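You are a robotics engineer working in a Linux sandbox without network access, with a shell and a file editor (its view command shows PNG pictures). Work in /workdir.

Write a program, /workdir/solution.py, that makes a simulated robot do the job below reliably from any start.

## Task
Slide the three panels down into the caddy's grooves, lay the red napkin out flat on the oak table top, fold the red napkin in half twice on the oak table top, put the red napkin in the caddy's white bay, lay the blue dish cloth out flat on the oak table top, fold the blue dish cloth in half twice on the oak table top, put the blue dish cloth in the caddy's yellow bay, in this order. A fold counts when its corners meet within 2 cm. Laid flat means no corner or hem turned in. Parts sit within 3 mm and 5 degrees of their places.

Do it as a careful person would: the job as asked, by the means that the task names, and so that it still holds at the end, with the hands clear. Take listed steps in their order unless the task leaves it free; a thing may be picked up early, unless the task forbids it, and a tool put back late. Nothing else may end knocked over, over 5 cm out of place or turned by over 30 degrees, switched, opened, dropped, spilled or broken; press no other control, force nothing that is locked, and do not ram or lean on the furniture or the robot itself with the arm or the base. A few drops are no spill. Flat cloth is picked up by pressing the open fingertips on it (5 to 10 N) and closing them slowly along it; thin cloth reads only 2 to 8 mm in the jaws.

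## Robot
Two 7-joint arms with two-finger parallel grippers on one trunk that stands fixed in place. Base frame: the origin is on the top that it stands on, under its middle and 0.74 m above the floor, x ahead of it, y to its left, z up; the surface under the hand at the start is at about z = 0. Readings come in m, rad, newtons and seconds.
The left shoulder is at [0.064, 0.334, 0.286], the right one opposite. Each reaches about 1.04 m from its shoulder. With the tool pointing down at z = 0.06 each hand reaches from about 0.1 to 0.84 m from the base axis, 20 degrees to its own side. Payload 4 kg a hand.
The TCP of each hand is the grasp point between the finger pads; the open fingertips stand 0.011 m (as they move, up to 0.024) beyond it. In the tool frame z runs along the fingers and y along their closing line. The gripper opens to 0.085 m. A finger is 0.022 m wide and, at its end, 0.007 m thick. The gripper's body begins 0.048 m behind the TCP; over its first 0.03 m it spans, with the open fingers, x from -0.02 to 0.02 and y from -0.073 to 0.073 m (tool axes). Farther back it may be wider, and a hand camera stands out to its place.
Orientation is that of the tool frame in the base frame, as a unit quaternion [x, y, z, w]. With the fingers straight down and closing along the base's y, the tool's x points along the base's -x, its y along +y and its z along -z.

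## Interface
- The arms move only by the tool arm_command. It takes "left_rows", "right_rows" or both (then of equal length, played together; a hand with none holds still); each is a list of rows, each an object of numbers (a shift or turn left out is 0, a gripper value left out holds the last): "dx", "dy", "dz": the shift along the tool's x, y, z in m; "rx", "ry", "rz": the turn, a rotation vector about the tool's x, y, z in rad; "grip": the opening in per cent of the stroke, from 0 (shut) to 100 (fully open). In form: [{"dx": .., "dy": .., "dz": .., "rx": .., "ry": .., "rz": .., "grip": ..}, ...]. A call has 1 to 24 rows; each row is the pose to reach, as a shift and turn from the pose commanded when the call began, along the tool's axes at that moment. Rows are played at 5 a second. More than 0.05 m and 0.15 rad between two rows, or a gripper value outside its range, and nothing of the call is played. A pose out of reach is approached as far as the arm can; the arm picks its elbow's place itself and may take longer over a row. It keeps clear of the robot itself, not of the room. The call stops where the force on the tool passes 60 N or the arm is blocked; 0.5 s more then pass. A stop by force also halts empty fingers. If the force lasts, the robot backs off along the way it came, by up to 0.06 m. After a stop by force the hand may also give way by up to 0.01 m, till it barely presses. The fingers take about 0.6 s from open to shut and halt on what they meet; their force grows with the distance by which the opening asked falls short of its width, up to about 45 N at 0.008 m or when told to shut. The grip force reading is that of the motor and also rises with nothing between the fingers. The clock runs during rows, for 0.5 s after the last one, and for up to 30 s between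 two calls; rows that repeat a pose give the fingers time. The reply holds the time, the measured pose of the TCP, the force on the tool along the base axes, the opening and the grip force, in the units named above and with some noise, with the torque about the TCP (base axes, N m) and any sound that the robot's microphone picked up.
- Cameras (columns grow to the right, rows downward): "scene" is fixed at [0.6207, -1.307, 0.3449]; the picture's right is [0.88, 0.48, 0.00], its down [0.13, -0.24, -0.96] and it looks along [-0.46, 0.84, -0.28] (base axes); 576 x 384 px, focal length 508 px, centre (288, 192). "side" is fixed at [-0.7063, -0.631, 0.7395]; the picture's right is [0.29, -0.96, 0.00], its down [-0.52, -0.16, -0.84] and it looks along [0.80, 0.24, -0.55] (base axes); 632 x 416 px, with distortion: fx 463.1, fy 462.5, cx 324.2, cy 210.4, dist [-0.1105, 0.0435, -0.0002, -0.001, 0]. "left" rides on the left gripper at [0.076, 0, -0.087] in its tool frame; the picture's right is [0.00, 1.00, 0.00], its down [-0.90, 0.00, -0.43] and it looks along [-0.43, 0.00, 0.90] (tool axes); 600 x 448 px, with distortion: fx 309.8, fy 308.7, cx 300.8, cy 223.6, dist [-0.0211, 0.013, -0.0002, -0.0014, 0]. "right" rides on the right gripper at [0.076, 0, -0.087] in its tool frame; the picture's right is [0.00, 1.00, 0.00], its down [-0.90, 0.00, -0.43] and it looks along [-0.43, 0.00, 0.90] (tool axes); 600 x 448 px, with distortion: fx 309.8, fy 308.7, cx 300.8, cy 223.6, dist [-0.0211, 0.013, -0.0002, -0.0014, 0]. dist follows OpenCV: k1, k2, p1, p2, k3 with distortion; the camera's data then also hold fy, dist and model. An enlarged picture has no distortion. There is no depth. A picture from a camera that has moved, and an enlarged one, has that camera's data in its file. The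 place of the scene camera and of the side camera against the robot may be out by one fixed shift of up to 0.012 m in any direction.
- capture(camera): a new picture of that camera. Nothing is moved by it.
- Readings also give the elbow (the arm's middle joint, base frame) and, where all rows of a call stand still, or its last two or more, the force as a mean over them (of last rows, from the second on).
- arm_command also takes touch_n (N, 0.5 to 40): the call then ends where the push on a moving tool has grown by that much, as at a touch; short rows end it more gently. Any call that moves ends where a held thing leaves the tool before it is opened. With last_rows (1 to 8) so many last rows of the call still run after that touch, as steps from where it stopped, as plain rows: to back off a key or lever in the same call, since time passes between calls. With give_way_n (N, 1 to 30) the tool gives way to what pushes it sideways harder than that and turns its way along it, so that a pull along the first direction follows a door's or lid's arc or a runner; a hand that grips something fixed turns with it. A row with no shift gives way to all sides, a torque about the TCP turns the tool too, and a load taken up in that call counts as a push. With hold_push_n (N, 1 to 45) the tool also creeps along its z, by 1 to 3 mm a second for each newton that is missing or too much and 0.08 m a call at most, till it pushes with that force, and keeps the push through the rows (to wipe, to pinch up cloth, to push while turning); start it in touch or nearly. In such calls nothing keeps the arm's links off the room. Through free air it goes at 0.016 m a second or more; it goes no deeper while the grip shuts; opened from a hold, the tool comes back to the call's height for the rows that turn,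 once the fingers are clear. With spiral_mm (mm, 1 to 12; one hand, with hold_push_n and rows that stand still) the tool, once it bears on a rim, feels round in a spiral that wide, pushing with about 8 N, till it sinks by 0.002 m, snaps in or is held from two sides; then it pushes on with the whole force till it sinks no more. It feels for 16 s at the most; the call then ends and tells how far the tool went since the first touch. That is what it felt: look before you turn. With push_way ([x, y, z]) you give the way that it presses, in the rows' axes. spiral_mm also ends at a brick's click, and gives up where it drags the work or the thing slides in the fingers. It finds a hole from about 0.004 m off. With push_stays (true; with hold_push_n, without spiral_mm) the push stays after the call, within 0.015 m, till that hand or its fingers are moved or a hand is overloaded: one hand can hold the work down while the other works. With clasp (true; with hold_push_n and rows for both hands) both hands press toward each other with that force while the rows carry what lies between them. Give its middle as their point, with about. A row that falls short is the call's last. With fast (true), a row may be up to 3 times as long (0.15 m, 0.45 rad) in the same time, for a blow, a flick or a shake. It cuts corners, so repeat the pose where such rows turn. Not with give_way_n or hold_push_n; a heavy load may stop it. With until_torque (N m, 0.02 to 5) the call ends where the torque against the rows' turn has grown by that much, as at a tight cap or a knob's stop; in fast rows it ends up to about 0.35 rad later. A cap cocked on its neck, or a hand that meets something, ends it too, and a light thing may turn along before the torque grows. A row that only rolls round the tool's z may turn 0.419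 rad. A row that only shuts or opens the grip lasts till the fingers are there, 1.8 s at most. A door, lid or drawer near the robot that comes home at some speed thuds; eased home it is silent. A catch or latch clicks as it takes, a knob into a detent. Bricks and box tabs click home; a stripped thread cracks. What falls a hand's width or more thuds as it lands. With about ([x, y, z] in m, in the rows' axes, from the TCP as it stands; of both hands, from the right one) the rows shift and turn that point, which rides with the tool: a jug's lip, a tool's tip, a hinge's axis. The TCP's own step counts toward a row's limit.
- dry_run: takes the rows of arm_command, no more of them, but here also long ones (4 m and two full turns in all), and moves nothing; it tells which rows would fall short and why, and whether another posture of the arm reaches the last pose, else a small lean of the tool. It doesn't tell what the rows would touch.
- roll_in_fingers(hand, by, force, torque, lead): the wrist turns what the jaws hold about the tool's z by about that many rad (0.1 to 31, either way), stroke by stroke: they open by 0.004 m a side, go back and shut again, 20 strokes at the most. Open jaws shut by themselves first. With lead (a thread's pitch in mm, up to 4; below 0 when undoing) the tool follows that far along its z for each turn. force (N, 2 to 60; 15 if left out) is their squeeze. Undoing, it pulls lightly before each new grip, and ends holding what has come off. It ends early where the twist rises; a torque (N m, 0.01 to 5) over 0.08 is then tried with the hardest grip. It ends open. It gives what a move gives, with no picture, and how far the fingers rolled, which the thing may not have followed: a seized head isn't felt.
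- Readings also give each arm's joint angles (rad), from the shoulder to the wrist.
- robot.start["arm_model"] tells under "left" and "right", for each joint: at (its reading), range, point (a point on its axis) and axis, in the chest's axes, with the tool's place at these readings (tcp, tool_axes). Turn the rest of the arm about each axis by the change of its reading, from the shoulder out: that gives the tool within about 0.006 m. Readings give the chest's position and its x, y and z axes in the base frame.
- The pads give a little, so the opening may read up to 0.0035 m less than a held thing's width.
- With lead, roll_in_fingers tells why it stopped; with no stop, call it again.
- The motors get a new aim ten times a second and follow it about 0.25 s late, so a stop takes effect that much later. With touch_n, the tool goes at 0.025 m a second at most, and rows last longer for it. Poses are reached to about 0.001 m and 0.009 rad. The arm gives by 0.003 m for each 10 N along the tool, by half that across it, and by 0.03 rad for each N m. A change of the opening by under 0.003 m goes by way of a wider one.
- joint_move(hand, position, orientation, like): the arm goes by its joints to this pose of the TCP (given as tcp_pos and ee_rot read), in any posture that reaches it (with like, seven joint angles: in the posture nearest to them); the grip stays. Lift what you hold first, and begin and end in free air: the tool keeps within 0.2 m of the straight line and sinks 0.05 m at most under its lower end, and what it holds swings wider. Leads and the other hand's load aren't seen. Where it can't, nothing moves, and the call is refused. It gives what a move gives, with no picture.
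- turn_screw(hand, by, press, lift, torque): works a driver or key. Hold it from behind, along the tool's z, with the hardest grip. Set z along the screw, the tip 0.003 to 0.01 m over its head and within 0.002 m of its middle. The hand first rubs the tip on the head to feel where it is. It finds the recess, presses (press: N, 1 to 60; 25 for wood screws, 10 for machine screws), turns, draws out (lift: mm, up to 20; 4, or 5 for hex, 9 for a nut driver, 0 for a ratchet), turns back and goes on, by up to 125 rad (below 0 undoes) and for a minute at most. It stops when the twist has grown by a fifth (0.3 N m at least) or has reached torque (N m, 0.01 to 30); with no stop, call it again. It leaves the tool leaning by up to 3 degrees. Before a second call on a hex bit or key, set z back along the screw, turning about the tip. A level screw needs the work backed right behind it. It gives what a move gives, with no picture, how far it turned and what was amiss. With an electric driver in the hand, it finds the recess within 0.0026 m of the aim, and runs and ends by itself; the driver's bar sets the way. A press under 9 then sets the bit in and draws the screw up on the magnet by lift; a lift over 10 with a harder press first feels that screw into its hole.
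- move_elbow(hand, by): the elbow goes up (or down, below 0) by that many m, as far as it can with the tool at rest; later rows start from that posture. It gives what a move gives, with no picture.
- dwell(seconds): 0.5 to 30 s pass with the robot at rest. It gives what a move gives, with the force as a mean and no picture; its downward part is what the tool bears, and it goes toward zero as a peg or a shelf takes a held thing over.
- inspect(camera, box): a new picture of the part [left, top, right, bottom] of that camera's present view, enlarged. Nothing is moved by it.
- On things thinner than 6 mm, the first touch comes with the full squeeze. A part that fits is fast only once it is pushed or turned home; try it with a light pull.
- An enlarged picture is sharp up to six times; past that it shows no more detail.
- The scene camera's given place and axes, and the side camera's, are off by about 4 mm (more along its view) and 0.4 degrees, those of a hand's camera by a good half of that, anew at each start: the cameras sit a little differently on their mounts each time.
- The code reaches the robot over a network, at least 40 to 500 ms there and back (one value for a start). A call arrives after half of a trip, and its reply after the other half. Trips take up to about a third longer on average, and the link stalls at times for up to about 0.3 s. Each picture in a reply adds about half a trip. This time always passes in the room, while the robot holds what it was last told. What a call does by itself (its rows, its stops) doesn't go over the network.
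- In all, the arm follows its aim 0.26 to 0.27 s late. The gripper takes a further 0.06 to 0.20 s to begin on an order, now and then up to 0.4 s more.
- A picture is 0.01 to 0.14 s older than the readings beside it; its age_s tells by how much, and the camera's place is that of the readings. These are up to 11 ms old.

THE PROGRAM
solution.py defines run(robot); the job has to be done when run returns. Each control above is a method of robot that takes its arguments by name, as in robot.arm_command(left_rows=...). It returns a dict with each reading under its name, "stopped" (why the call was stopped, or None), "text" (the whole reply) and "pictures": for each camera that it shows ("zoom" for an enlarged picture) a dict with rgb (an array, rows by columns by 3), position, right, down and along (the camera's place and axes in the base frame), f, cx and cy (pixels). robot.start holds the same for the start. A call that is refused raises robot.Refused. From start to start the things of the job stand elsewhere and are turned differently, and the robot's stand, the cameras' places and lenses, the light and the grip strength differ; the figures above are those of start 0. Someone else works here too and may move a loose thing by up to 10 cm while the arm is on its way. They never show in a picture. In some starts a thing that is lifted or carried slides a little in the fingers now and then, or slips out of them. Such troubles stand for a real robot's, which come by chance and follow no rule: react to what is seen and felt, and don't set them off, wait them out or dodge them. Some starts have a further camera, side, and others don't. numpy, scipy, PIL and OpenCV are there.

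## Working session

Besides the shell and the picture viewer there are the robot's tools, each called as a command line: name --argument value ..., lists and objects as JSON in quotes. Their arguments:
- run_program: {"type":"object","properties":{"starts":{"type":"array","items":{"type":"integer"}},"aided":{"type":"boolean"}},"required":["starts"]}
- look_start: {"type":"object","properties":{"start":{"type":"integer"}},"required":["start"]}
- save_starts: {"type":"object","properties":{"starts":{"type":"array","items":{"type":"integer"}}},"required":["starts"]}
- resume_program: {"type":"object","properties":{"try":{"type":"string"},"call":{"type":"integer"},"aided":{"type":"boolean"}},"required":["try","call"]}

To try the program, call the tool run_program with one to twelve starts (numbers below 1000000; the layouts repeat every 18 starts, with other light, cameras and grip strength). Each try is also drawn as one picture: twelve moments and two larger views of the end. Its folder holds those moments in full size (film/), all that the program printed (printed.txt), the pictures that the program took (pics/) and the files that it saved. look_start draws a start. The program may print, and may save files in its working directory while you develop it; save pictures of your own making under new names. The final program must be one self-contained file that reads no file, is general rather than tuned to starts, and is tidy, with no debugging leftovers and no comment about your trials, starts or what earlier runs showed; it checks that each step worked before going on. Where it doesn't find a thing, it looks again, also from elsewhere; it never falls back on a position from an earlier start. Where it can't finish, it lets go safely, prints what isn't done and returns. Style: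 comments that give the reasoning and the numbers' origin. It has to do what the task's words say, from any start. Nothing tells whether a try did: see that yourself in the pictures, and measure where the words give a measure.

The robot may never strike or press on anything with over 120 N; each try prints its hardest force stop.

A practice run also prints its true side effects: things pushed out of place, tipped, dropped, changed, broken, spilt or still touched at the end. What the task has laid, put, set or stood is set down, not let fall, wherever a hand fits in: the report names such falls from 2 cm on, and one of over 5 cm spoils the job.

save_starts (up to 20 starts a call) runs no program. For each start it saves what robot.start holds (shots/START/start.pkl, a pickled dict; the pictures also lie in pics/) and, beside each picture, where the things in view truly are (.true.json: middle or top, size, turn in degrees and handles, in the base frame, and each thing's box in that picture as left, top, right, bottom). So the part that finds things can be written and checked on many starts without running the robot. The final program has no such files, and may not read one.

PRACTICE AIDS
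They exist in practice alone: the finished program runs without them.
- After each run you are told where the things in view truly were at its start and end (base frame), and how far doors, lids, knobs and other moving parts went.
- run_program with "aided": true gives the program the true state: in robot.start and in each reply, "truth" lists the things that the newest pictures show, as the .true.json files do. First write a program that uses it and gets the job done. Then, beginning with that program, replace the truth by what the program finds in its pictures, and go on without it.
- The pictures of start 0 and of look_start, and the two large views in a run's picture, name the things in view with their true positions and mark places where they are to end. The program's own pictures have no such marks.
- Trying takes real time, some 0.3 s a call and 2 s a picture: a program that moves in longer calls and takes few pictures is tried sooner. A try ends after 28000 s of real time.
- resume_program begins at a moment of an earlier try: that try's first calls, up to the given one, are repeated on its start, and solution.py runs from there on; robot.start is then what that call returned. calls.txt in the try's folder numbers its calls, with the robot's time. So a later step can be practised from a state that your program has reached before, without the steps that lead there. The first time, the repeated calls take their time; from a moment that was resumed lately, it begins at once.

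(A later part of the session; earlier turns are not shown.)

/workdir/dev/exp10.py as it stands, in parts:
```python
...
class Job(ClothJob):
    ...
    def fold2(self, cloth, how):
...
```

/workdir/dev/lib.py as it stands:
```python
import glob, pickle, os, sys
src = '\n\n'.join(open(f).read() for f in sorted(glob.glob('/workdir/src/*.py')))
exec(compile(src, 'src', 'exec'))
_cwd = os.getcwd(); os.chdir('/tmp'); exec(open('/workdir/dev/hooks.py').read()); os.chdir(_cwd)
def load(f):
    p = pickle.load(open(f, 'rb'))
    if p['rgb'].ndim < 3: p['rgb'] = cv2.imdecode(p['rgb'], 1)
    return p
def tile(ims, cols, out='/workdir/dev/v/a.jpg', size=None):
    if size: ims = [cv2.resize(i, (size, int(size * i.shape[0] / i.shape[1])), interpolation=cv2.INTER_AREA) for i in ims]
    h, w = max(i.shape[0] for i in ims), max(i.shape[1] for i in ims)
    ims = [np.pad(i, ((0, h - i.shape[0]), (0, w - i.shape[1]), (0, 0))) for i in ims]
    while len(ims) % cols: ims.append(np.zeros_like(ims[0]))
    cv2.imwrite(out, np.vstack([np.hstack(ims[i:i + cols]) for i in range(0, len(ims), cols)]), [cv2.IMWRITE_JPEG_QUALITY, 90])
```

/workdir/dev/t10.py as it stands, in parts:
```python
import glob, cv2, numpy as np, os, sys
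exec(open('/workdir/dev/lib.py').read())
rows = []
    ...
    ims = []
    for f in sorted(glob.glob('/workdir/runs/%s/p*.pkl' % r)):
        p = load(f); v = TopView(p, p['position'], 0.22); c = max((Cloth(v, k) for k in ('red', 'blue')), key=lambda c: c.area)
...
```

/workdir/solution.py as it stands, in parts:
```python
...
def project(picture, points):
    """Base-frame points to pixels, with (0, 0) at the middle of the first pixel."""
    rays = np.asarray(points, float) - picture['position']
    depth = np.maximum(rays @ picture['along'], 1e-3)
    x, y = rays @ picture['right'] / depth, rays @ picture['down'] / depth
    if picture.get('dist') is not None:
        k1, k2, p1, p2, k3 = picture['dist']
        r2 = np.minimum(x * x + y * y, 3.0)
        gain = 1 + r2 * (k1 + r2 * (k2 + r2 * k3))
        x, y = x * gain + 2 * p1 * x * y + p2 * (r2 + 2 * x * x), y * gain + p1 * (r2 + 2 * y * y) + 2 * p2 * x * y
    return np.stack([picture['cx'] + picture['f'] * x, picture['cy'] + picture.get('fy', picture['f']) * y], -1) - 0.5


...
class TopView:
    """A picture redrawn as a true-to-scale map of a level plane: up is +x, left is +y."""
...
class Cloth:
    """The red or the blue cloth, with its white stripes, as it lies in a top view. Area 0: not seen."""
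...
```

run_program --starts '[0,1,2,3,4,5,6,7,8,9,10,11]' --aided true

```text
start 0: the program ran to its end; ended at 406 s after 165 calls; force stops 0; side effects: none; picture: runs/012_start0/film.png
truly, at the start (base frame, m): linen caddy middle [0.188, -0.547, 0.02], turned -83.0 degrees; caddy panel middle [0.091, -0.759, 0.043], turned -19.0 degrees; caddy panel middle [0.076, -0.802, 0.043], turned -19.0 degrees; caddy panel middle [0.061, -0.846, 0.043], turned -19.0 degrees; red napkin middle [0.369, 0.272, 0.014]; oak table top top [0.33, -0.28, 0.0], turned 90.0 degrees; caddy's white bay top [0.091, -0.56, 0.008], turned -83.0 degrees; blue dish cloth middle [0.403, -0.829, 0.019]; caddy's yellow bay top [0.285, -0.535, 0.008], turned -83.0 degrees
truly, at the end (base frame, m): linen caddy middle [0.188, -0.547, 0.02], turned -83.0 degrees; caddy panel middle [0.091, -0.759, 0.043], turned -19.0 degrees; caddy panel middle [0.076, -0.802, 0.043], turned -19.0 degrees; caddy panel middle [0.061, -0.846, 0.043], turned -19.0 degrees; red napkin middle [0.418, -0.004, 0.006]; oak table top top [0.33, -0.28, 0.0], turned 90.0 degrees; caddy's white bay top [0.091, -0.56, 0.008], turned -83.0 degrees; blue dish cloth middle [0.403, -0.829, 0.019]; caddy's yellow bay top [0.285, -0.535, 0.008], turned -83.0 degrees
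truly, parts that move: white praline box right front ear turns from 90 (shut) to 0 (open) degrees: -0 at the start, -0 to -0 on the way, -0 at the end; white praline box right side turns from 90 (shut) to 0 (open) degrees: 0 at the start, 0 to 0 on the way, 0 at the end

start 1: the program ran to its end; ended at 385 s after 152 calls; force stops 0; side effects: none; picture: runs/012_start1/film.png
truly, at the start (base frame, m): linen caddy middle [0.19, -0.547, 0.02], turned -84.0 degrees; caddy panel middle [0.091, -0.776, 0.043], turned 9.0 degrees; caddy panel middle [0.098, -0.821, 0.043], turned 9.0 degrees; caddy panel middle [0.105, -0.867, 0.043], turned 9.0 degrees; red napkin middle [0.362, 0.302, 0.015]; oak table top top [0.33, -0.28, 0.0], turned 90.0 degrees; caddy's white bay top [0.093, -0.557, 0.008], turned -84.0 degrees; blue dish cloth middle [0.375, -0.843, 0.019]; caddy's yellow bay top [0.287, -0.537, 0.008], turned -84.0 degrees
truly, at the end (base frame, m): linen caddy middle [0.19, -0.547, 0.02], turned -84.0 degrees; caddy panel middle [0.091, -0.776, 0.043], turned 9.0 degrees; caddy panel middle [0.098, -0.821, 0.043], turned 9.0 degrees; caddy panel middle [0.105, -0.867, 0.043], turned 9.0 degrees; red napkin middle [0.412, -0.007, 0.006]; oak table top top [0.33, -0.28, 0.0], turned 90.0 degrees; caddy's white bay top [0.093, -0.557, 0.008], turned -84.0 degrees; blue dish cloth middle [0.375, -0.843, 0.019]; caddy's yellow bay top [0.287, -0.537, 0.008], turned -84.0 degrees

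start 2: the program ran to its end; ended at 443 s after 193 calls; force stops 0; side effects: none; picture: runs/012_start2/film.png
truly, at the start (base frame, m): linen caddy middle [0.203, -0.557, 0.02], turned -81.0 degrees; caddy panel middle [0.105, -0.768, 0.043], turned -2.0 degrees; caddy panel middle [0.104, -0.814, 0.043], turned -2.0 degrees; caddy panel middle [0.102, -0.86, 0.043], turned -2.0 degrees; red napkin middle [0.389, 0.311, 0.014]; oak table top top [0.33, -0.28, 0.0], turned 90.0 degrees; caddy's white bay top [0.106, -0.572, 0.008], turned -81.0 degrees; blue dish cloth middle [0.337, -0.821, 0.017]; caddy's yellow bay top [0.299, -0.543, 0.008], turned -81.0 degrees; slotted stand middle [0.104, -0.814, 0.012], turned -92.0 degrees
truly, at the end (base frame, m): linen caddy middle [0.203, -0.557, 0.02], turned -81.0 degrees; caddy panel middle [0.105, -0.768, 0.043], turned -2.0 degrees; caddy panel middle [0.104, -0.814, 0.043], turned -2.0 degrees; caddy panel middle [0.102, -0.86, 0.043], turned -2.0 degrees; red napkin middle [0.391, -0.027, 0.014]; oak table top top [0.33, -0.28, 0.0], turned 90.0 degrees; caddy's white bay top [0.106, -0.572, 0.008], turned -81.0 degrees; blue dish cloth middle [0.337, -0.821, 0.017]; caddy's yellow bay top [0.299, -0.543, 0.008], turned -81.0 degrees
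truly, parts that move: white praline box front wall turns from 90 (shut) to 0 (open) degrees: -0 at the start, -0 to -0 on the way, -0 at the end; white praline box inner wall turns from 90 (shut) to 0 (open) degrees: 0 at the start, 0 to 0 on the way, 0 at the end; white praline box wall top turns from 90 (shut) to 0 (open) degrees: -0 at the start, -0 to -0 on the way, -0 at the end; white praline box right front ear turns from 90 (shut) to 0 (open) degrees: -0 at the start, -0 to -0 on the way, -0 at the end; white praline box right side turns from 90 (shut) to 0 (open) degrees: 0 at the start, 0 to 0 on the way, 0 at the end

start 3: the program ran to its end; ended at 366 s after 171 calls; force stops 0; side effects: none; picture: runs/012_start3/film.png
truly, at the start (base frame, m): linen caddy middle [0.165, -0.546, 0.02], turned -90.0 degrees; caddy panel middle [0.071, -0.73, 0.043], turned 18.0 degrees; caddy panel middle [0.085, -0.774, 0.043], turned 18.0 degrees; caddy panel middle [0.099, -0.818, 0.043], turned 18.0 degrees; red napkin middle [0.329, 0.259, 0.014]; oak table top top [0.33, -0.23, 0.0], turned 90.0 degrees; caddy's white bay top [0.068, -0.547, 0.008], turned -90.0 degrees; blue dish cloth middle [0.364, -0.823, 0.017]; caddy's yellow bay top [0.263, -0.546, 0.008], turned -90.0 degrees
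truly, at the end (base frame, m): linen caddy middle [0.165, -0.546, 0.02], turned -90.0 degrees; caddy panel middle [0.071, -0.73, 0.043], turned 18.0 degrees; caddy panel middle [0.085, -0.774, 0.043], turned 18.0 degrees; caddy panel middle [0.099, -0.818, 0.043], turned 18.0 degrees; red napkin middle [0.329, 0.259, 0.014]; oak table top top [0.33, -0.23, 0.0], turned 90.0 degrees; caddy's white bay top [0.068, -0.547, 0.008], turned -90.0 degrees; blue dish cloth middle [0.409, -0.031, 0.005]; caddy's yellow bay top [0.263, -0.546, 0.008], turned -90.0 degrees
truly, parts that move: door lever turns from 0 (shut) to 40 (open) degrees: -0 at the start, -0 to -0 on the way, -0 at the end; white praline box right front ear turns from 90 (shut) to 0 (open) degrees: -0 at the start, -0 to -0 on the way, -0 at the end; white praline box right side turns from 90 (shut) to 0 (open) degrees: 0 at the start, 0 to 0 on the way, 0 at the end; white praline box right back ear turns from 90 (shut) to 0 (open) degrees: 0 at the start, 0 to 0 on the way, 0 at the end

start 4: the program ran to its end; ended at 421 s after 186 calls; force stops 0; side effects: none; picture: runs/012_start4/film.png
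truly, at the start (base frame, m): linen caddy middle [0.175, -0.536, 0.02], turned -83.0 degrees; caddy panel middle [0.088, -0.745, 0.043], turned -21.0 degrees; caddy panel middle [0.071, -0.788, 0.043], turned -21.0 degrees; caddy panel middle [0.054, -0.831, 0.043], turned -21.0 degrees; red napkin middle [0.37, 0.282, 0.018]; oak table top top [0.33, -0.28, 0.0], turned 90.0 degrees; caddy's white bay top [0.078, -0.548, 0.008], turned -83.0 degrees; blue dish cloth middle [0.343, -0.813, 0.019]; caddy's yellow bay top [0.272, -0.523, 0.008], turned -83.0 degrees
truly, at the end (base frame, m): linen caddy middle [0.175, -0.536, 0.02], turned -83.0 degrees; caddy panel middle [0.088, -0.745, 0.043], turned -21.0 degrees; caddy panel middle [0.071, -0.788, 0.043], turned -21.0 degrees; caddy panel middle [0.054, -0.831, 0.043], turned -21.0 degrees; red napkin middle [0.385, 0.12, 0.011]; oak table top top [0.33, -0.28, 0.0], turned 90.0 degrees; caddy's white bay top [0.078, -0.548, 0.008], turned -83.0 degrees; blue dish cloth middle [0.343, -0.813, 0.019]; caddy's yellow bay top [0.272, -0.523, 0.008], turned -83.0 degrees
truly, parts that move: white praline box front wall turns from 90 (shut) to 0 (open) degrees: -0 at the start, -0 to -0 on the way, -0 at the end; white praline box wall top turns from 90 (shut) to 0 (open) degrees: -0 at the start, -0 to -0 on the way, -0 at the end; white praline box inner wall turns from 90 (shut) to 0 (open) degrees: 0 at the start, 0 to 0 on the way, 0 at the end; white praline box right front ear turns from 90 (shut) to 0 (open) degrees: -0 at the start, -0 to -0 on the way, -0 at the end; white praline box right side turns from 90 (shut) to 0 (open) degrees: 0 at the start, 0 to 0 on the way, 0 at the end

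start 5: the program ran to its end; ended at 430 s after 180 calls; force stops 0; side effects: none; picture: runs/012_start5/film.png
truly, at the start (base frame, m): linen caddy middle [0.187, -0.562, 0.02], turned -96.0 degrees; caddy panel middle [0.079, -0.748, 0.043], turned 7.0 degrees; caddy panel middle [0.084, -0.794, 0.043], turned 7.0 degrees; caddy panel middle [0.089, -0.84, 0.043], turned 7.0 degrees; red napkin middle [0.417, 0.29, 0.013]; oak table top top [0.33, -0.28, 0.0], turned 90.0 degrees; caddy's white bay top [0.09, -0.551, 0.008], turned -96.0 degrees; blue dish cloth middle [0.31, -0.805, 0.022]; caddy's yellow bay top [0.284, -0.573, 0.008], turned -96.0 degrees
truly, at the end (base frame, m): linen caddy middle [0.187, -0.562, 0.02], turned -96.0 degrees; caddy panel middle [0.079, -0.748, 0.043], turned 7.0 degrees; caddy panel middle [0.084, -0.794, 0.043], turned 7.0 degrees; caddy panel middle [0.089, -0.84, 0.043], turned 7.0 degrees; red napkin middle [0.412, 0.005, 0.007]; oak table top top [0.33, -0.28, 0.0], turned 90.0 degrees; caddy's white bay top [0.09, -0.551, 0.008], turned -96.0 degrees; blue dish cloth middle [0.31, -0.805, 0.022]; caddy's yellow bay top [0.284, -0.573, 0.008], turned -96.0 degrees

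start 6: the program ran to its end; ended at 438 s after 171 calls; force stops 0; side effects: none; picture: runs/012_start6/film.png
truly, at the start (base frame, m): linen caddy middle [0.198, -0.524, 0.02], turned -83.0 degrees; caddy panel middle [0.097, -0.75, 0.043], turned -6.0 degrees; caddy panel middle [0.092, -0.795, 0.043], turned -6.0 degrees; caddy panel middle [0.087, -0.841, 0.043], turned -6.0 degrees; red napkin middle [0.336, 0.238, 0.016]; oak table top top [0.33, -0.28, 0.0], turned 90.0 degrees; caddy's white bay top [0.102, -0.536, 0.008], turned -83.0 degrees; blue dish cloth middle [0.331, -0.828, 0.02]; caddy's yellow bay top [0.295, -0.512, 0.008], turned -83.0 degrees
truly, at the end (base frame, m): linen caddy middle [0.198, -0.524, 0.02], turned -83.0 degrees; caddy panel middle [0.097, -0.75, 0.043], turned -6.0 degrees; caddy panel middle [0.092, -0.795, 0.043], turned -6.0 degrees; caddy panel middle [0.087, -0.841, 0.043], turned -6.0 degrees; red napkin middle [0.411, -0.008, 0.012]; oak table top top [0.33, -0.28, 0.0], turned 90.0 degrees; caddy's white bay top [0.102, -0.536, 0.008], turned -83.0 degrees; blue dish cloth middle [0.331, -0.828, 0.02]; caddy's yellow bay top [0.295, -0.512, 0.008], turned -83.0 degrees
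truly, parts that move: white praline box front wall turns from 90 (shut) to 0 (open) degrees: -0 at the start, -0 to -0 on the way, -0 at the end; white praline box inner wall turns from 90 (shut) to 0 (open) degrees: 0 at the start, 0 to 0 on the way, 0 at the end; white praline box right side turns from 90 (shut) to 0 (open) degrees: 0 at the start, 0 to 0 on the way, 0 at the end; white praline box right front ear turns from 90 (shut) to 0 (open) degrees: -0 at the start, -0 to -0 on the way, -0 at the end; white praline box wall top turns from 90 (shut) to 0 (open) degrees: -0 at the start, -0 to -0 on the way, -0 at the end; white praline box back wall turns from 90 (shut) to 0 (open) degrees: -0 at the start, -0 to -0 on the way, -0 at the end

start 7: the program ran to its end; ended at 465 s after 199 calls; force stops 0; side effects: none; picture: runs/012_start7/film.png
truly, at the start (base frame, m): linen caddy middle [0.2, -0.545, 0.02], turned -90.0 degrees; caddy panel middle [0.069, -0.743, 0.043], turned 7.0 degrees; caddy panel middle [0.075, -0.789, 0.043], turned 7.0 degrees; caddy panel middle [0.081, -0.834, 0.043], turned 7.0 degrees; red napkin middle [0.372, 0.271, 0.013]; oak table top top [0.33, -0.28, 0.0], turned 90.0 degrees; caddy's white bay top [0.103, -0.544, 0.008], turned -90.0 degrees; blue dish cloth middle [0.347, -0.847, 0.022]; caddy's yellow bay top [0.298, -0.545, 0.008], turned -90.0 degrees
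truly, at the end (base frame, m): linen caddy middle [0.2, -0.545, 0.02], turned -90.0 degrees; caddy panel middle [0.069, -0.743, 0.043], turned 7.0 degrees; caddy panel middle [0.075, -0.789, 0.043], turned 7.0 degrees; caddy panel middle [0.081, -0.834, 0.043], turned 7.0 degrees; red napkin middle [0.372, 0.271, 0.013]; oak table top top [0.33, -0.28, 0.0], turned 90.0 degrees; caddy's white bay top [0.103, -0.544, 0.008], turned -90.0 degrees; blue dish cloth middle [0.412, -0.044, 0.007]; caddy's yellow bay top [0.298, -0.545, 0.008], turned -90.0 degrees
truly, parts that move: door lever turns from 0 (shut) to 40 (open) degrees: -0 at the start, -0 to -0 on the way, -0 at the end

start 8: the program ran to its end; ended at 442 s after 187 calls; force stops 0; side effects: none; picture: runs/012_start8/film.png
truly, at the start (base frame, m): linen caddy middle [0.185, -0.554, 0.02], turned -88.0 degrees; caddy panel middle [0.076, -0.759, 0.043], turned 9.0 degrees; caddy panel middle [0.083, -0.804, 0.043], turned 9.0 degrees; caddy panel middle [0.091, -0.85, 0.043], turned 9.0 degrees; red napkin middle [0.335, 0.287, 0.014]; oak table top top [0.33, -0.28, 0.0], turned 90.0 degrees; caddy's white bay top [0.088, -0.558, 0.008], turned -88.0 degrees; blue dish cloth middle [0.362, -0.831, 0.015]; caddy's yellow bay top [0.283, -0.55, 0.008], turned -88.0 degrees
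truly, at the end (base frame, m): linen caddy middle [0.185, -0.554, 0.02], turned -88.0 degrees; caddy panel middle [0.076, -0.759, 0.043], turned 9.0 degrees; caddy panel middle [0.083, -0.804, 0.043], turned 9.0 degrees; caddy panel middle [0.091, -0.85, 0.043], turned 9.0 degrees; red napkin middle [0.401, -0.027, 0.015]; oak table top top [0.33, -0.28, 0.0], turned 90.0 degrees; caddy's white bay top [0.088, -0.558, 0.008], turned -88.0 degrees; blue dish cloth middle [0.362, -0.831, 0.015]; caddy's yellow bay top [0.283, -0.55, 0.008], turned -88.0 degrees
truly, parts that move: white praline box front wall turns from 90 (shut) to 0 (open) degrees: -0 at the start, -0 to -0 on the way, -0 at the end; white praline box wall top turns from 90 (shut) to 0 (open) degrees: -0 at the start, -0 to -0 on the way, -0 at the end; white praline box inner wall turns from 90 (shut) to 0 (open) degrees: 0 at the start, 0 to 0 on the way, 0 at the end; white praline box right front ear turns from 90 (shut) to 0 (open) degrees: -0 at the start, -0 to -0 on the way, -0 at the end; white praline box right side turns from 90 (shut) to 0 (open) degrees: 0 at the start, 0 to 0 on the way, 0 at the end; white praline box back wall turns from 90 (shut) to 0 (open) degrees: -0 at the start, -0 to -0 on the way, -0 at the end

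start 9: the program ran to its end; ended at 412 s after 177 calls; force stops 0; side effects: none; picture: runs/012_start9/film.png
truly, at the start (base frame, m): linen caddy middle [0.173, -0.564, 0.02], turned -86.0 degrees; caddy panel middle [0.054, -0.779, 0.043], turned 1.0 degrees; caddy panel middle [0.055, -0.825, 0.043], turned 1.0 degrees; caddy panel middle [0.056, -0.871, 0.043], turned 1.0 degrees; red napkin middle [0.415, 0.24, 0.015]; oak table top top [0.33, -0.28, 0.0], turned 90.0 degrees; caddy's white bay top [0.076, -0.571, 0.008], turned -86.0 degrees; blue dish cloth middle [0.315, -0.845, 0.018]; caddy's yellow bay top [0.271, -0.558, 0.008], turned -86.0 degrees
truly, at the end (base frame, m): linen caddy middle [0.173, -0.564, 0.02], turned -86.0 degrees; caddy panel middle [0.054, -0.779, 0.043], turned 1.0 degrees; caddy panel middle [0.055, -0.825, 0.043], turned 1.0 degrees; caddy panel middle [0.056, -0.871, 0.043], turned 1.0 degrees; red napkin middle [0.403, 0.005, 0.004]; oak table top top [0.33, -0.28, 0.0], turned 90.0 degrees; caddy's white bay top [0.076, -0.571, 0.008], turned -86.0 degrees; blue dish cloth middle [0.315, -0.845, 0.018]; caddy's yellow bay top [0.271, -0.558, 0.008], turned -86.0 degrees

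start 10: the program ran to its end; ended at 422 s after 186 calls; force stops 0; side effects: none; picture: runs/012_start10/film.png
truly, at the start (base frame, m): linen caddy middle [0.192, -0.543, 0.02], turned -89.0 degrees; caddy panel middle [0.09, -0.777, 0.043], turned -13.0 degrees; caddy panel middle [0.08, -0.822, 0.043], turned -13.0 degrees; caddy panel middle [0.069, -0.867, 0.043], turned -13.0 degrees; red napkin middle [0.359, 0.245, 0.013]; oak table top top [0.33, -0.28, 0.0], turned 90.0 degrees; caddy's white bay top [0.095, -0.545, 0.008], turned -89.0 degrees; blue dish cloth middle [0.346, -0.815, 0.021]; caddy's yellow bay top [0.29, -0.542, 0.008], turned -89.0 degrees
truly, at the end (base frame, m): linen caddy middle [0.192, -0.543, 0.02], turned -89.0 degrees; caddy panel middle [0.09, -0.777, 0.043], turned -13.0 degrees; caddy panel middle [0.08, -0.822, 0.043], turned -13.0 degrees; caddy panel middle [0.069, -0.867, 0.043], turned -13.0 degrees; red napkin middle [0.403, 0.053, 0.008]; oak table top top [0.33, -0.28, 0.0], turned 90.0 degrees; caddy's white bay top [0.095, -0.545, 0.008], turned -89.0 degrees; blue dish cloth middle [0.346, -0.815, 0.021]; caddy's yellow bay top [0.29, -0.542, 0.008], turned -89.0 degrees
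truly, parts that move: white praline box front wall turns from 90 (shut) to 0 (open) degrees: -0 at the start, -0 to -0 on the way, -0 at the end; white praline box inner wall turns from 90 (shut) to 0 (open) degrees: 0 at the start, 0 to 0 on the way, 0 at the end; white praline box wall top turns from 90 (shut) to 0 (open) degrees: -0 at the start, -0 to -0 on the way, -0 at the end; white praline box right front ear turns from 90 (shut) to 0 (open) degrees: -0 at the start, -0 to -0 on the way, -0 at the end; white praline box right side turns from 90 (shut) to 0 (open) degrees: 0 at the start, 0 to 0 on the way, 0 at the end; white praline box back wall turns from 90 (shut) to 0 (open) degrees: -0 at the start, -0 to -0 on the way, -0 at the end

start 11: the program ran to its end; ended at 441 s after 170 calls; force stops 0; side effects: none; picture: runs/012_start11/film.png
truly, at the start (base frame, m): linen caddy middle [0.185, -0.557, 0.02], turned -88.0 degrees; caddy panel middle [0.09, -0.786, 0.043], turned -17.0 degrees; caddy panel middle [0.076, -0.83, 0.043], turned -17.0 degrees; caddy panel middle [0.062, -0.874, 0.043], turned -17.0 degrees; red napkin middle [0.364, 0.289, 0.015]; oak table top top [0.33, -0.28, 0.0], turned 90.0 degrees; caddy's white bay top [0.087, -0.561, 0.008], turned -88.0 degrees; blue dish cloth middle [0.391, -0.848, 0.019]; caddy's yellow bay top [0.282, -0.554, 0.008], turned -88.0 degrees
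truly, at the end (base frame, m): linen caddy middle [0.185, -0.557, 0.02], turned -88.0 degrees; caddy panel middle [0.09, -0.786, 0.043], turned -17.0 degrees; caddy panel middle [0.076, -0.83, 0.043], turned -17.0 degrees; caddy panel middle [0.062, -0.874, 0.043], turned -17.0 degrees; red napkin middle [0.364, 0.289, 0.015]; oak table top top [0.33, -0.28, 0.0], turned 90.0 degrees; caddy's white bay top [0.087, -0.561, 0.008], turned -88.0 degrees; blue dish cloth middle [0.414, -0.048, 0.011]; caddy's yellow bay top [0.282, -0.554, 0.008], turned -88.0 degrees
truly, parts that move: door lever turns from 0 (shut) to 40 (open) degrees: -0 at the start, -0 to -0 on the way, -0 at the end; white praline box wall top turns from 90 (shut) to 0 (open) degrees: -0 at the start, -0 to -0 on the way, -0 at the end; white praline box front wall turns from 90 (shut) to 0 (open) degrees: -0 at the start, -0 to -0 on the way, -0 at the end; white praline box inner wall turns from 90 (shut) to 0 (open) degrees: 0 at the start, 0 to 0 on the way, 0 at the end; white praline box right side turns from 90 (shut) to 0 (open) degrees: 0 at the start, 0 to 0 on the way, 0 at the end; white praline box right front ear turns from 90 (shut) to 0 (open) degrees: -0 at the start, -0 to -0 on the way, -0 at the end; white praline box right back ear turns from 90 (shut) to 0 (open) degrees: 0 at the start, 0 to 0 on the way, 0 at the end
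```

run_program --starts '[12,13,14,15,16,17]' --aided true

```text
start 12: the program ran to its end; ended at 353 s after 150 calls; force stops 0; side effects: none; picture: runs/013_start12/film.png
truly, at the start (base frame, m): linen caddy middle [0.197, -0.573, 0.02], turned -85.0 degrees; caddy panel middle [0.065, -0.765, 0.043], turned -4.0 degrees; caddy panel middle [0.062, -0.811, 0.043], turned -4.0 degrees; caddy panel middle [0.059, -0.856, 0.043], turned -4.0 degrees; red napkin middle [0.396, 0.182, 0.012]; oak table top top [0.33, -0.28, 0.0], turned 90.0 degrees; caddy's white bay top [0.1, -0.581, 0.008], turned -85.0 degrees; blue dish cloth middle [0.322, -0.874, 0.015]; caddy's yellow bay top [0.294, -0.565, 0.008], turned -85.0 degrees
truly, at the end (base frame, m): linen caddy middle [0.197, -0.573, 0.02], turned -85.0 degrees; caddy panel middle [0.065, -0.765, 0.043], turned -4.0 degrees; caddy panel middle [0.062, -0.811, 0.043], turned -4.0 degrees; caddy panel middle [0.059, -0.856, 0.043], turned -4.0 degrees; red napkin middle [0.404, 0.008, 0.006]; oak table top top [0.33, -0.28, 0.0], turned 90.0 degrees; caddy's white bay top [0.1, -0.581, 0.008], turned -85.0 degrees; blue dish cloth middle [0.322, -0.874, 0.015]; caddy's yellow bay top [0.294, -0.565, 0.008], turned -85.0 degrees
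truly, parts that move: white praline box inner wall turns from 90 (shut) to 0 (open) degrees: 0 at the start, 0 to 0 on the way, 0 at the end; white praline box wall top turns from 90 (shut) to 0 (open) degrees: -0 at the start, -0 to -0 on the way, -0 at the end; white praline box front wall turns from 90 (shut) to 0 (open) degrees: -0 at the start, -0 to -0 on the way, -0 at the end; white praline box right side turns from 90 (shut) to 0 (open) degrees: 0 at the start, 0 to 0 on the way, 0 at the end; white praline box right front ear turns from 90 (shut) to 0 (open) degrees: -0 at the start, -0 to -0 on the way, -0 at the end

start 13: the program ran to its end; ended at 415 s after 164 calls; force stops 0; side effects: none; picture: runs/013_start13/film.png
truly, at the start (base frame, m): linen caddy middle [0.209, -0.55, 0.02], turned -83.0 degrees; caddy panel middle [0.077, -0.779, 0.043], turned 4.0 degrees; caddy panel middle [0.08, -0.825, 0.043], turned 4.0 degrees; caddy panel middle [0.083, -0.871, 0.043], turned 4.0 degrees; red napkin middle [0.396, 0.241, 0.015]; oak table top top [0.33, -0.28, 0.0], turned 90.0 degrees; caddy's white bay top [0.112, -0.562, 0.008], turned -83.0 degrees; blue dish cloth middle [0.331, -0.828, 0.02]; caddy's yellow bay top [0.306, -0.538, 0.008], turned -83.0 degrees
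truly, at the end (base frame, m): linen caddy middle [0.209, -0.55, 0.02], turned -83.0 degrees; caddy panel middle [0.077, -0.779, 0.043], turned 4.0 degrees; caddy panel middle [0.08, -0.825, 0.043], turned 4.0 degrees; caddy panel middle [0.083, -0.871, 0.043], turned 4.0 degrees; red napkin middle [0.412, -0.016, 0.01]; oak table top top [0.33, -0.28, 0.0], turned 90.0 degrees; caddy's white bay top [0.112, -0.562, 0.008], turned -83.0 degrees; blue dish cloth middle [0.331, -0.828, 0.02]; caddy's yellow bay top [0.306, -0.538, 0.008], turned -83.0 degrees

start 14: the program ran to its end; ended at 431 s after 168 calls; force stops 0; side effects: none; picture: runs/013_start14/film.png
truly, at the start (base frame, m): linen caddy middle [0.189, -0.55, 0.02], turned -92.0 degrees; caddy panel middle [0.103, -0.726, 0.043], turned -12.0 degrees; caddy panel middle [0.093, -0.771, 0.043], turned -12.0 degrees; caddy panel middle [0.083, -0.816, 0.043], turned -12.0 degrees; red napkin middle [0.402, 0.253, 0.015]; oak table top top [0.33, -0.28, 0.0], turned 90.0 degrees; caddy's white bay top [0.092, -0.547, 0.008], turned -92.0 degrees; blue dish cloth middle [0.316, -0.839, 0.019]; caddy's yellow bay top [0.287, -0.553, 0.008], turned -92.0 degrees
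truly, at the end (base frame, m): linen caddy middle [0.189, -0.55, 0.02], turned -92.0 degrees; caddy panel middle [0.103, -0.726, 0.043], turned -12.0 degrees; caddy panel middle [0.093, -0.771, 0.043], turned -12.0 degrees; caddy panel middle [0.083, -0.816, 0.043], turned -12.0 degrees; red napkin middle [0.38, -0.021, 0.011]; oak table top top [0.33, -0.28, 0.0], turned 90.0 degrees; caddy's white bay top [0.092, -0.547, 0.008], turned -92.0 degrees; blue dish cloth middle [0.316, -0.839, 0.019]; caddy's yellow bay top [0.287, -0.553, 0.008], turned -92.0 degrees

start 15: the program ran to its end; ended at 323 s after 135 calls; force stops 0; side effects: linen cloth is still touched; picture: runs/013_start15/film.png
truly, at the start (base frame, m): linen caddy middle [0.165, -0.578, 0.02], turned -84.0 degrees; caddy panel middle [0.089, -0.768, 0.043], turned -14.0 degrees; caddy panel middle [0.078, -0.813, 0.043], turned -14.0 degrees; caddy panel middle [0.067, -0.858, 0.043], turned -14.0 degrees; red napkin middle [0.377, 0.233, 0.015]; oak table top top [0.33, -0.28, 0.0], turned 90.0 degrees; caddy's white bay top [0.068, -0.587, 0.008], turned -84.0 degrees; blue dish cloth middle [0.369, -0.843, 0.024]; caddy's yellow bay top [0.262, -0.568, 0.008], turned -84.0 degrees
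truly, at the end (base frame, m): linen caddy middle [0.165, -0.578, 0.02], turned -84.0 degrees; caddy panel middle [0.089, -0.768, 0.043], turned -14.0 degrees; caddy panel middle [0.078, -0.813, 0.043], turned -14.0 degrees; caddy panel middle [0.067, -0.858, 0.043], turned -14.0 degrees; red napkin middle [0.376, 0.234, 0.015]; oak table top top [0.33, -0.28, 0.0], turned 90.0 degrees; caddy's white bay top [0.068, -0.587, 0.008], turned -84.0 degrees; blue dish cloth middle [0.342, -0.003, 0.366]; caddy's yellow bay top [0.262, -0.568, 0.008], turned -84.0 degrees
truly, parts that move: door lever turns from 0 (shut) to 40 (open) degrees: -0 at the start, -0 to -0 on the way, -0 at the end

start 16: the program ran to its end; ended at 420 s after 164 calls; force stops 0; side effects: none; picture: runs/013_start16/film.png
truly, at the start (base frame, m): linen caddy middle [0.244, -0.529, 0.02], turned 94.0 degrees; caddy panel middle [0.063, -0.76, 0.043], turned -5.0 degrees; caddy panel middle [0.059, -0.805, 0.043], turned -5.0 degrees; caddy panel middle [0.055, -0.851, 0.043], turned -5.0 degrees; red napkin middle [0.365, 0.314, 0.015]; oak table top top [0.33, -0.28, 0.0], turned 90.0 degrees; caddy's white bay top [0.341, -0.522, 0.008], turned 94.0 degrees; blue dish cloth middle [0.331, -0.828, 0.02]; caddy's yellow bay top [0.147, -0.535, 0.008], turned 94.0 degrees
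truly, at the end (base frame, m): linen caddy middle [0.244, -0.529, 0.02], turned 94.0 degrees; caddy panel middle [0.063, -0.76, 0.043], turned -5.0 degrees; caddy panel middle [0.059, -0.805, 0.043], turned -5.0 degrees; caddy panel middle [0.055, -0.851, 0.043], turned -5.0 degrees; red napkin middle [0.403, 0.042, 0.014]; oak table top top [0.33, -0.28, 0.0], turned 90.0 degrees; caddy's white bay top [0.341, -0.522, 0.008], turned 94.0 degrees; blue dish cloth middle [0.331, -0.828, 0.02]; caddy's yellow bay top [0.147, -0.535, 0.008], turned 94.0 degrees

start 17: the program ran to its end; ended at 580 s after 238 calls; force stops 0; side effects: none; picture: runs/013_start17/film.png
truly, at the start (base frame, m): linen caddy middle [0.203, -0.545, 0.02], turned 104.0 degrees; caddy panel middle [0.079, -0.748, 0.043], turned 7.0 degrees; caddy panel middle [0.085, -0.793, 0.043], turned 7.0 degrees; caddy panel middle [0.09, -0.839, 0.043], turned 7.0 degrees; red napkin middle [0.287, 0.281, 0.014]; oak table top top [0.33, -0.28, 0.0], turned 90.0 degrees; caddy's white bay top [0.298, -0.521, 0.008], turned 104.0 degrees; blue dish cloth middle [0.331, -0.828, 0.02]; caddy's yellow bay top [0.109, -0.569, 0.008], turned 104.0 degrees
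truly, at the end (base frame, m): linen caddy middle [0.203, -0.545, 0.02], turned 104.0 degrees; caddy panel middle [0.079, -0.748, 0.043], turned 7.0 degrees; caddy panel middle [0.085, -0.793, 0.043], turned 7.0 degrees; caddy panel middle [0.09, -0.839, 0.043], turned 7.0 degrees; red napkin middle [0.389, -0.042, 0.011]; oak table top top [0.33, -0.28, 0.0], turned 90.0 degrees; caddy's white bay top [0.298, -0.521, 0.008], turned 104.0 degrees; blue dish cloth middle [0.331, -0.828, 0.02]; caddy's yellow bay top [0.109, -0.569, 0.008], turned 104.0 degrees
truly, parts that move: white praline box inner wall turns from 90 (shut) to 0 (open) degrees: 0 at the start, 0 to 0 on the way, 0 at the end; white praline box wall top turns from 90 (shut) to 0 (open) degrees: -0 at the start, -0 to -0 on the way, -0 at the end; white praline box front wall turns from 90 (shut) to 0 (open) degrees: -0 at the start, -0 to -0 on the way, -0 at the end; white praline box right front ear turns from 90 (shut) to 0 (open) degrees: -0 at the start, -0 to -0 on the way, -0 at the end; white praline box right side turns from 90 (shut) to 0 (open) degrees: 0 at the start, 0 to 0 on the way, 0 at the end
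```

```bash
cd /workdir/runs; ls -d 01[2-9]* | tr '\n' ' '; for d in 01[23]_start*; do echo "== $d $(tail -1 $d/log.txt)"; grep -E "RESULT|TROUBLE" $d/log.txt | cut -d' ' -f3- | sed 's/RESULT //' | cut -c1-100 | tr '\n' '|'; echo; done
```

```text
012_start0 012_start1 012_start10 012_start11 012_start2 012_start3 012_start4 012_start5 012_start6 012_start7 012_start8 012_start9 013_start12 013_start13 013_start14 013_start15 013_start16 013_start17 == 012_start0 #165 t=406 END real=1276
plain A658 None|plain A722 7 28 8 15|flipwipe A749 10 4 9 8|ironP A750 7 3 9 7|ironZ A750 8 4 8 7|flipplain A748 5 11 7 4|ironF A750 6 11 7 3|ironZ A753 6 9 8 3|
== 012_start1 #152 t=385 END real=1211
zed A597 None|TROUBLE the arms would meet|zed A726 19 11 15 0|flipplain A734 6 35 11 9|ironP A751 5 8 3 -1|ironZ A752 6 6 3 -1|flipwipe A758 5 0 5 2|
== 012_start10 #186 t=422 END real=1273
TROUBLE the arms would meet|zed A617 None|zed A696 3 47 7 19|flipplain A729 20 5 25 9|ironF A721 36 5 22 9|ironZ A732 35 5 23 8|flipwipe A672 11 18 6 22|ironP A739 6 13 3 22|ironZ A747 5 5 1 20|
== 012_start11 #170 t=440 END real=1261
zed A756 14 1 3 15|flipwipe A765 -1 8 9 23|ironF A766 -2 8 9 24|ironZ A772 0 9 2 23|flipwipe A751 2 8 1 24|ironP A752 3 7 1 23|ironZ A767 2 8 2 23|
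== 012_start2 #193 t=443 END real=1324
TROUBLE the arms would meet|zed A605 20 14 7 8|zed A689 52 12 13 11|flipwipe A710 1 34 6 28|ironF A725 6 26 3 29|ironZ A728 5 26 4 28|flipwipe A627 -14 30 10 8|ironP A629 -15 32 9 8|ironZ A647 -15 28 8 12|
== 012_start3 #171 t=365 END real=1023
plain A594 None|plain A740 11 23 10 12|flipwipe A668 15 -18 11 18|ironF A676 18 -10 15 14|ironZ A731 21 -1 14 8|flipplain A728 6 28 4 15|ironP A748 6 12 4 16|ironZ A763 4 9 3 14|TROUBLE the fold line is out of reach|
== 012_start4 #186 t=421 END real=1251
zed A375 None|zed A697 6 25 9 12|flipplain A603 13 -2 14 6|ironP A613 8 -3 13 5|ironZ A620 8 -4 13 4|zed A713 34 6 26 14|flipwipe A736 2 9 10 20|ironF A727 2 9 11 29|ironZ A741 2 4 6 20|TROUBLE a hand fell short|
== 012_start5 #180 t=429 END real=1270
zed A571 None|zed A712 20 8 50 -0|flipwipe A734 11 21 1 23|ironP A757 11 4 2 8|ironZ A760 7 4 2 7|flipwipe A759 6 -3 14 4|ironF A759 6 -2 12 4|ironZ A761 7 -3 4 4|
== 012_start6 #171 t=437 END real=1386
plain A529 None|plain A708 -1 29 1 4|flipwipe A729 19 3 9 4|ironF A723 33 3 10 3|ironZ A731 31 3 11 3|flipplain A733 -0 14 1 16|ironP A741 -1 10 1 6|ironZ A741 -0 7 2 6|
== 012_start7 #199 t=465 END real=1480
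zed A588 None|zed A752 16 2 2 20|flipplain A750 5 14 8 24|ironF A747 6 15 9 24|ironZ A766 6 7 2 24|flipwipe A767 37 4 20 7|ironP A780 9 4 17 6|ironZ A783 10 3 14 7|
== 012_start8 #187 t=442 END real=1332
zed A519 None|zed A707 37 1 5 5|flipwipe A636 -21 17 18 18|ironP A497 None|zed A702 10 7 43 9|flipwipe A743 4 12 -2 15|ironF A741 4 11 -2 17|ironZ A742 4 10 -2 14|
== 012_start9 #177 t=412 END real=1117
plain A653 None|plain A730 5 28 10 9|flipwipe A734 17 3 19 9|ironP A745 7 4 23 8|ironZ A748 8 3 21 3|flipplain A723 5 12 9 25|ironF A746 3 12 9 16|ironZ A754 3 12 6 1|TROUBLE a hand fell short|
== 013_start12 #150 t=353 END real=993
plain A549 None|plain A716 15 10 32 -1|flipwipe A655 13 39 -8 18|ironP A741 2 9 2 4|ironZ A740 3 10 2 4|TROUBLE a pinch missed|flipplain A719 10 7 1 28|ironF A720 4 7 1 26|ironZ A739 5 7 1 10|TROUBLE the fold line is out of reach|
== 013_start13 #164 t=414 END real=1182
zed A656 -9 22 3 34|flipplain A661 30 7 15 3|ironP A731 7 6 14 7|ironZ A730 7 6 8 7|flipwipe A744 3 9 6 12|ironF A737 3 13 7 18|ironZ A747 2 5 7 7|
== 013_start14 #168 t=430 END real=1236
TROUBLE the arms would meet|zed A477 -5 9 14 2|zed A701 -0 19 27 10|flipwipe A730 10 4 23 14|ironF A725 12 4 14 25|ironZ A738 10 5 10 10|flipwipe A736 6 -1 7 16|ironP A734 5 -0 6 19|ironZ A735 4 -1 6 21|
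== 013_start15 #135 t=323 END real=1001
plain A518 None|plain A706 2 9 24 16|flipwipe A741 22 15 10 2|ironF A741 22 15 11 2|ironZ A751 22 1 12 1|flipplain A744 7 23 2 12|ironP A511 None|
== 013_start16 #164 t=420 END real=1251
zed A562 None|TROUBLE the arms would meet|zed A731 14 12 17 2|flipplain A723 11 35 1 14|ironP A748 5 9 4 14|ironZ A755 5 6 4 5|flipwipe A748 6 -2 21 4|ironF A741 6 -1 27 5|ironZ A741 7 -0 26 5|
== 013_start17 #238 t=579 END real=1967
zed A341 None|TROUBLE the arms would meet|zed A362 None|zed A345 None|zed A204 None|TROUBLE the arms would meet|zed A156 None|zed A621 18 17 10 -4|TROUBLE the arms would meet|zed A694 28 8 28 6|flipwipe A599 2 -17 6 23|ironP A602 -0 -16 6 18|ironZ A603 2 -17 6 16|zed A726 5 18 16 14|flipwipe A737 14 1 6 10|ironF A734 20 2 6 13|ironZ A745 16 1 5 1|
```

```bash
cd /workdir; stat -c '%y %n' solution.py runs/012_start0/log.txt runs/012_start0/x001* runs/013_start12/x001* runs/013_start12/log.txt | cut -c12-19,36-
cat > dev/t11.py <<'E'
import glob, cv2, numpy as np, os, sys
exec(open('/workdir/dev/lib.py').read())
rows = []
for d in [d for r in sys.argv[1:] for d in sorted(glob.glob('/workdir/runs/' + r))]:
    ims = []
    for f in sorted(glob.glob(d + '/p*fold*.pkl') + glob.glob(d + '/p*moved.pkl')):
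        p = load(f); v = TopView(p, p['position'], 0.22); c = max((Cloth(v, k) for k in ('red', 'blue')), key=lambda c: c.area)
        if not c.area: continue
        half = 0.16 if 'fold1' in f else 0.11
        im = TopView(p, c.centre, half, scale=half / 130).rgb[:, :, ::-1].copy()
        im = cv2.resize((255 * (im / 255.) ** 0.75).astype(np.uint8), (260, 260))
        cv2.putText(im, d.split('start')[1] + ' ' + f.split('_')[-1][:-4], (2, 12), 0, 0.45, (0, 255, 255), 1); ims.append(im)
    if len(ims) > 1: rows.append(np.hstack(ims[-3:]))
tile(rows, 2)
E
python3 dev/t11.py '012_*' '013_*'
```

```text
23:37:21 solution.py
00:01:00 runs/012_start0/log.txt
23:39:54 runs/012_start0/x001_pan0.jpg
00:07:27 runs/013_start12/x001_pan0.jpg
00:23:48 runs/013_start12/log.txt
```

View /workdir/dev/v/a.jpg

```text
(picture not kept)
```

```bash
cd /workdir/runs; for s in 012_start1 012_start5 012_start7 012_start11 013_start13 013_start17 012_start2 012_start8 013_start14 012_start0 012_start6; do echo $s $(grep -E "pinched|lifted" $s/log.txt | tail -4 | sed -E 's/.*(pinched|lifted).* l \[[^]]*\] w0.([0-9]*).*r \[[^]]*\] w0.([0-9]*).*/\1 \2 \3 |/'); done; grep -h "down gap" 012_start1/log.txt | cut -c1-150 | awk 'NR%3==0' | head -8; cd ..; python3 - <<'E'
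import glob,cv2,numpy as np
exec(open('/workdir/dev/lib.py').read())
ims=[]
for s in ['012_start1','012_start5','012_start7','012_start11','013_start13','013_start17']:
    for n in ['znotch','zhang','zanchor']:
        f=sorted(glob.glob(f'/workdir/runs/{s}/x*{n}.jpg'))
        im=cv2.resize(cv2.imread(f[-1]),(300,225)) if f else np.zeros((225,300,3),np.uint8)
        cv2.putText(im,s[9:]+n,(2,12),0,0.45,(0,255,255),1); ims.append(im)
tile(ims,6)
E
```

```text
012_start1 pinched 0025 0018 | pinched 0000 0029 | lifted 0000 0029 | pinched 0852 0025 |
012_start5 pinched 0022 0016 | pinched 0019 0064 | lifted 0019 0031 | pinched 0848 0078 |
012_start7 pinched 0024 0023 | pinched 0023 0035 | lifted 0023 0035 | pinched 0850 0030 |
012_start11 pinched 0029 0023 | pinched 0019 0071 | lifted 0019 0038 | pinched 0850 0069 |
013_start13 pinched 0020 0020 | pinched 0017 0028 | lifted 0017 0028 | pinched 0852 0070 |
013_start17 pinched 0029 0030 | pinched 0019 0020 | pinched 0016 0022 | lifted 0016 0022 |
012_start2 pinched 0030 0019 | pinched 0017 0025 | lifted 0017 0025 | pinched 0848 0058 |
012_start8 pinched 0023 0021 | pinched 0022 0028 | lifted 0022 0028 | pinched 0848 0018 |
013_start14 pinched 0031 0033 | pinched 0016 0027 | pinched 0020 0019 | lifted 0020 0019 |
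012_start0 pinched 0058 0849 | pinched 0021 0033 | lifted 0021 0033 | pinched 0850 0127 |
012_start6 pinched 0025 0851 | pinched 0024 0044 | lifted 0024 0041 | pinched 0852 0069 |
#48 t=115 down gap 0.050 real=288 l [0.277, 0.11, 0.022] w0.0500 F[-0.9, -0.4, 0.7] | r [0.499, 0.034, 0.022] w0.0499 F[0.0, -0.4, 0.9]
#115 t=282 down gap 0.050 real=752 l [0.316, -0.017, 0.022] w0.0505 F[-0.3, 0.6, 0.4] | r [0.544, -0.022, 0.022] w0.0498 F[0.8, -0.4, 0.6]
```

View /workdir/dev/v/a.jpg

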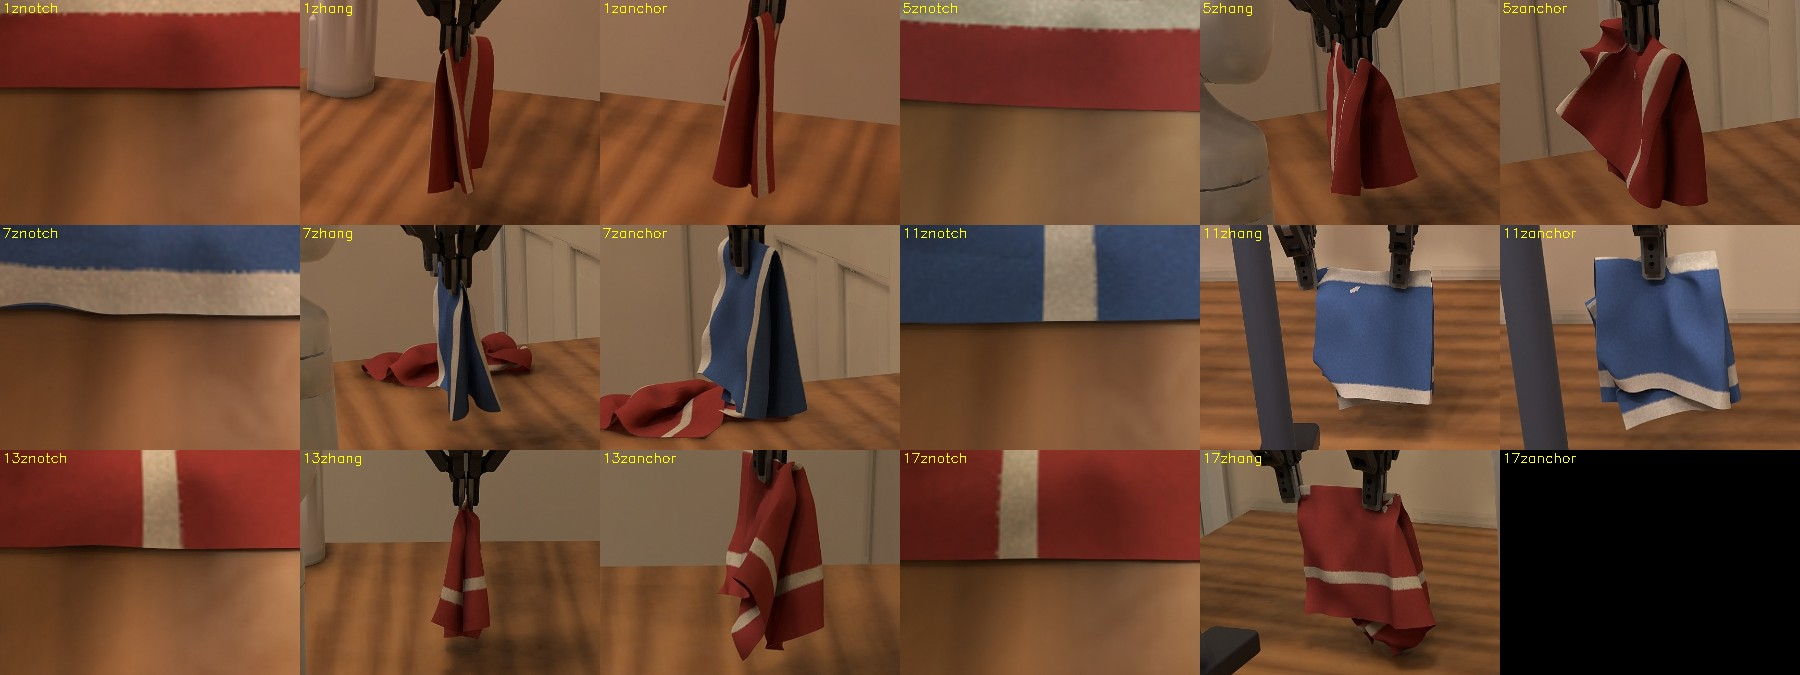

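```bash
cd /workdir; sed -i "s/tile(rows, 2)/tile(rows, 4 if rows[0].shape[1] < 600 else 2)/" dev/t11.py; python3 dev/t11.py '008_*' '009_*'; cd runs; for s in 008_start* 009_start*; do n=$(ls $s | grep -c "fold2.pkl"); [ $n -gt 0 ] && echo $s $(grep -E "pinched" $s/log.txt | sed -E 's/.* l \[[^]]*\] w0.([0-9]*).*r \[[^]]*\] w0.([0-9]*).*/\1 \2/' | grep -v "^08\| 08" | tail -1); done
```

```text
008_start3 0045 0033
009_start0 0020 0036
009_start1 0031 0038
009_start10 0036 0029
009_start11 0049 0041
009_start2 0024 0035
009_start3 0027 0042
009_start4 0019 0020
009_start7 0025 0040
009_start8 0025 0019
009_start9 0025 0023
```

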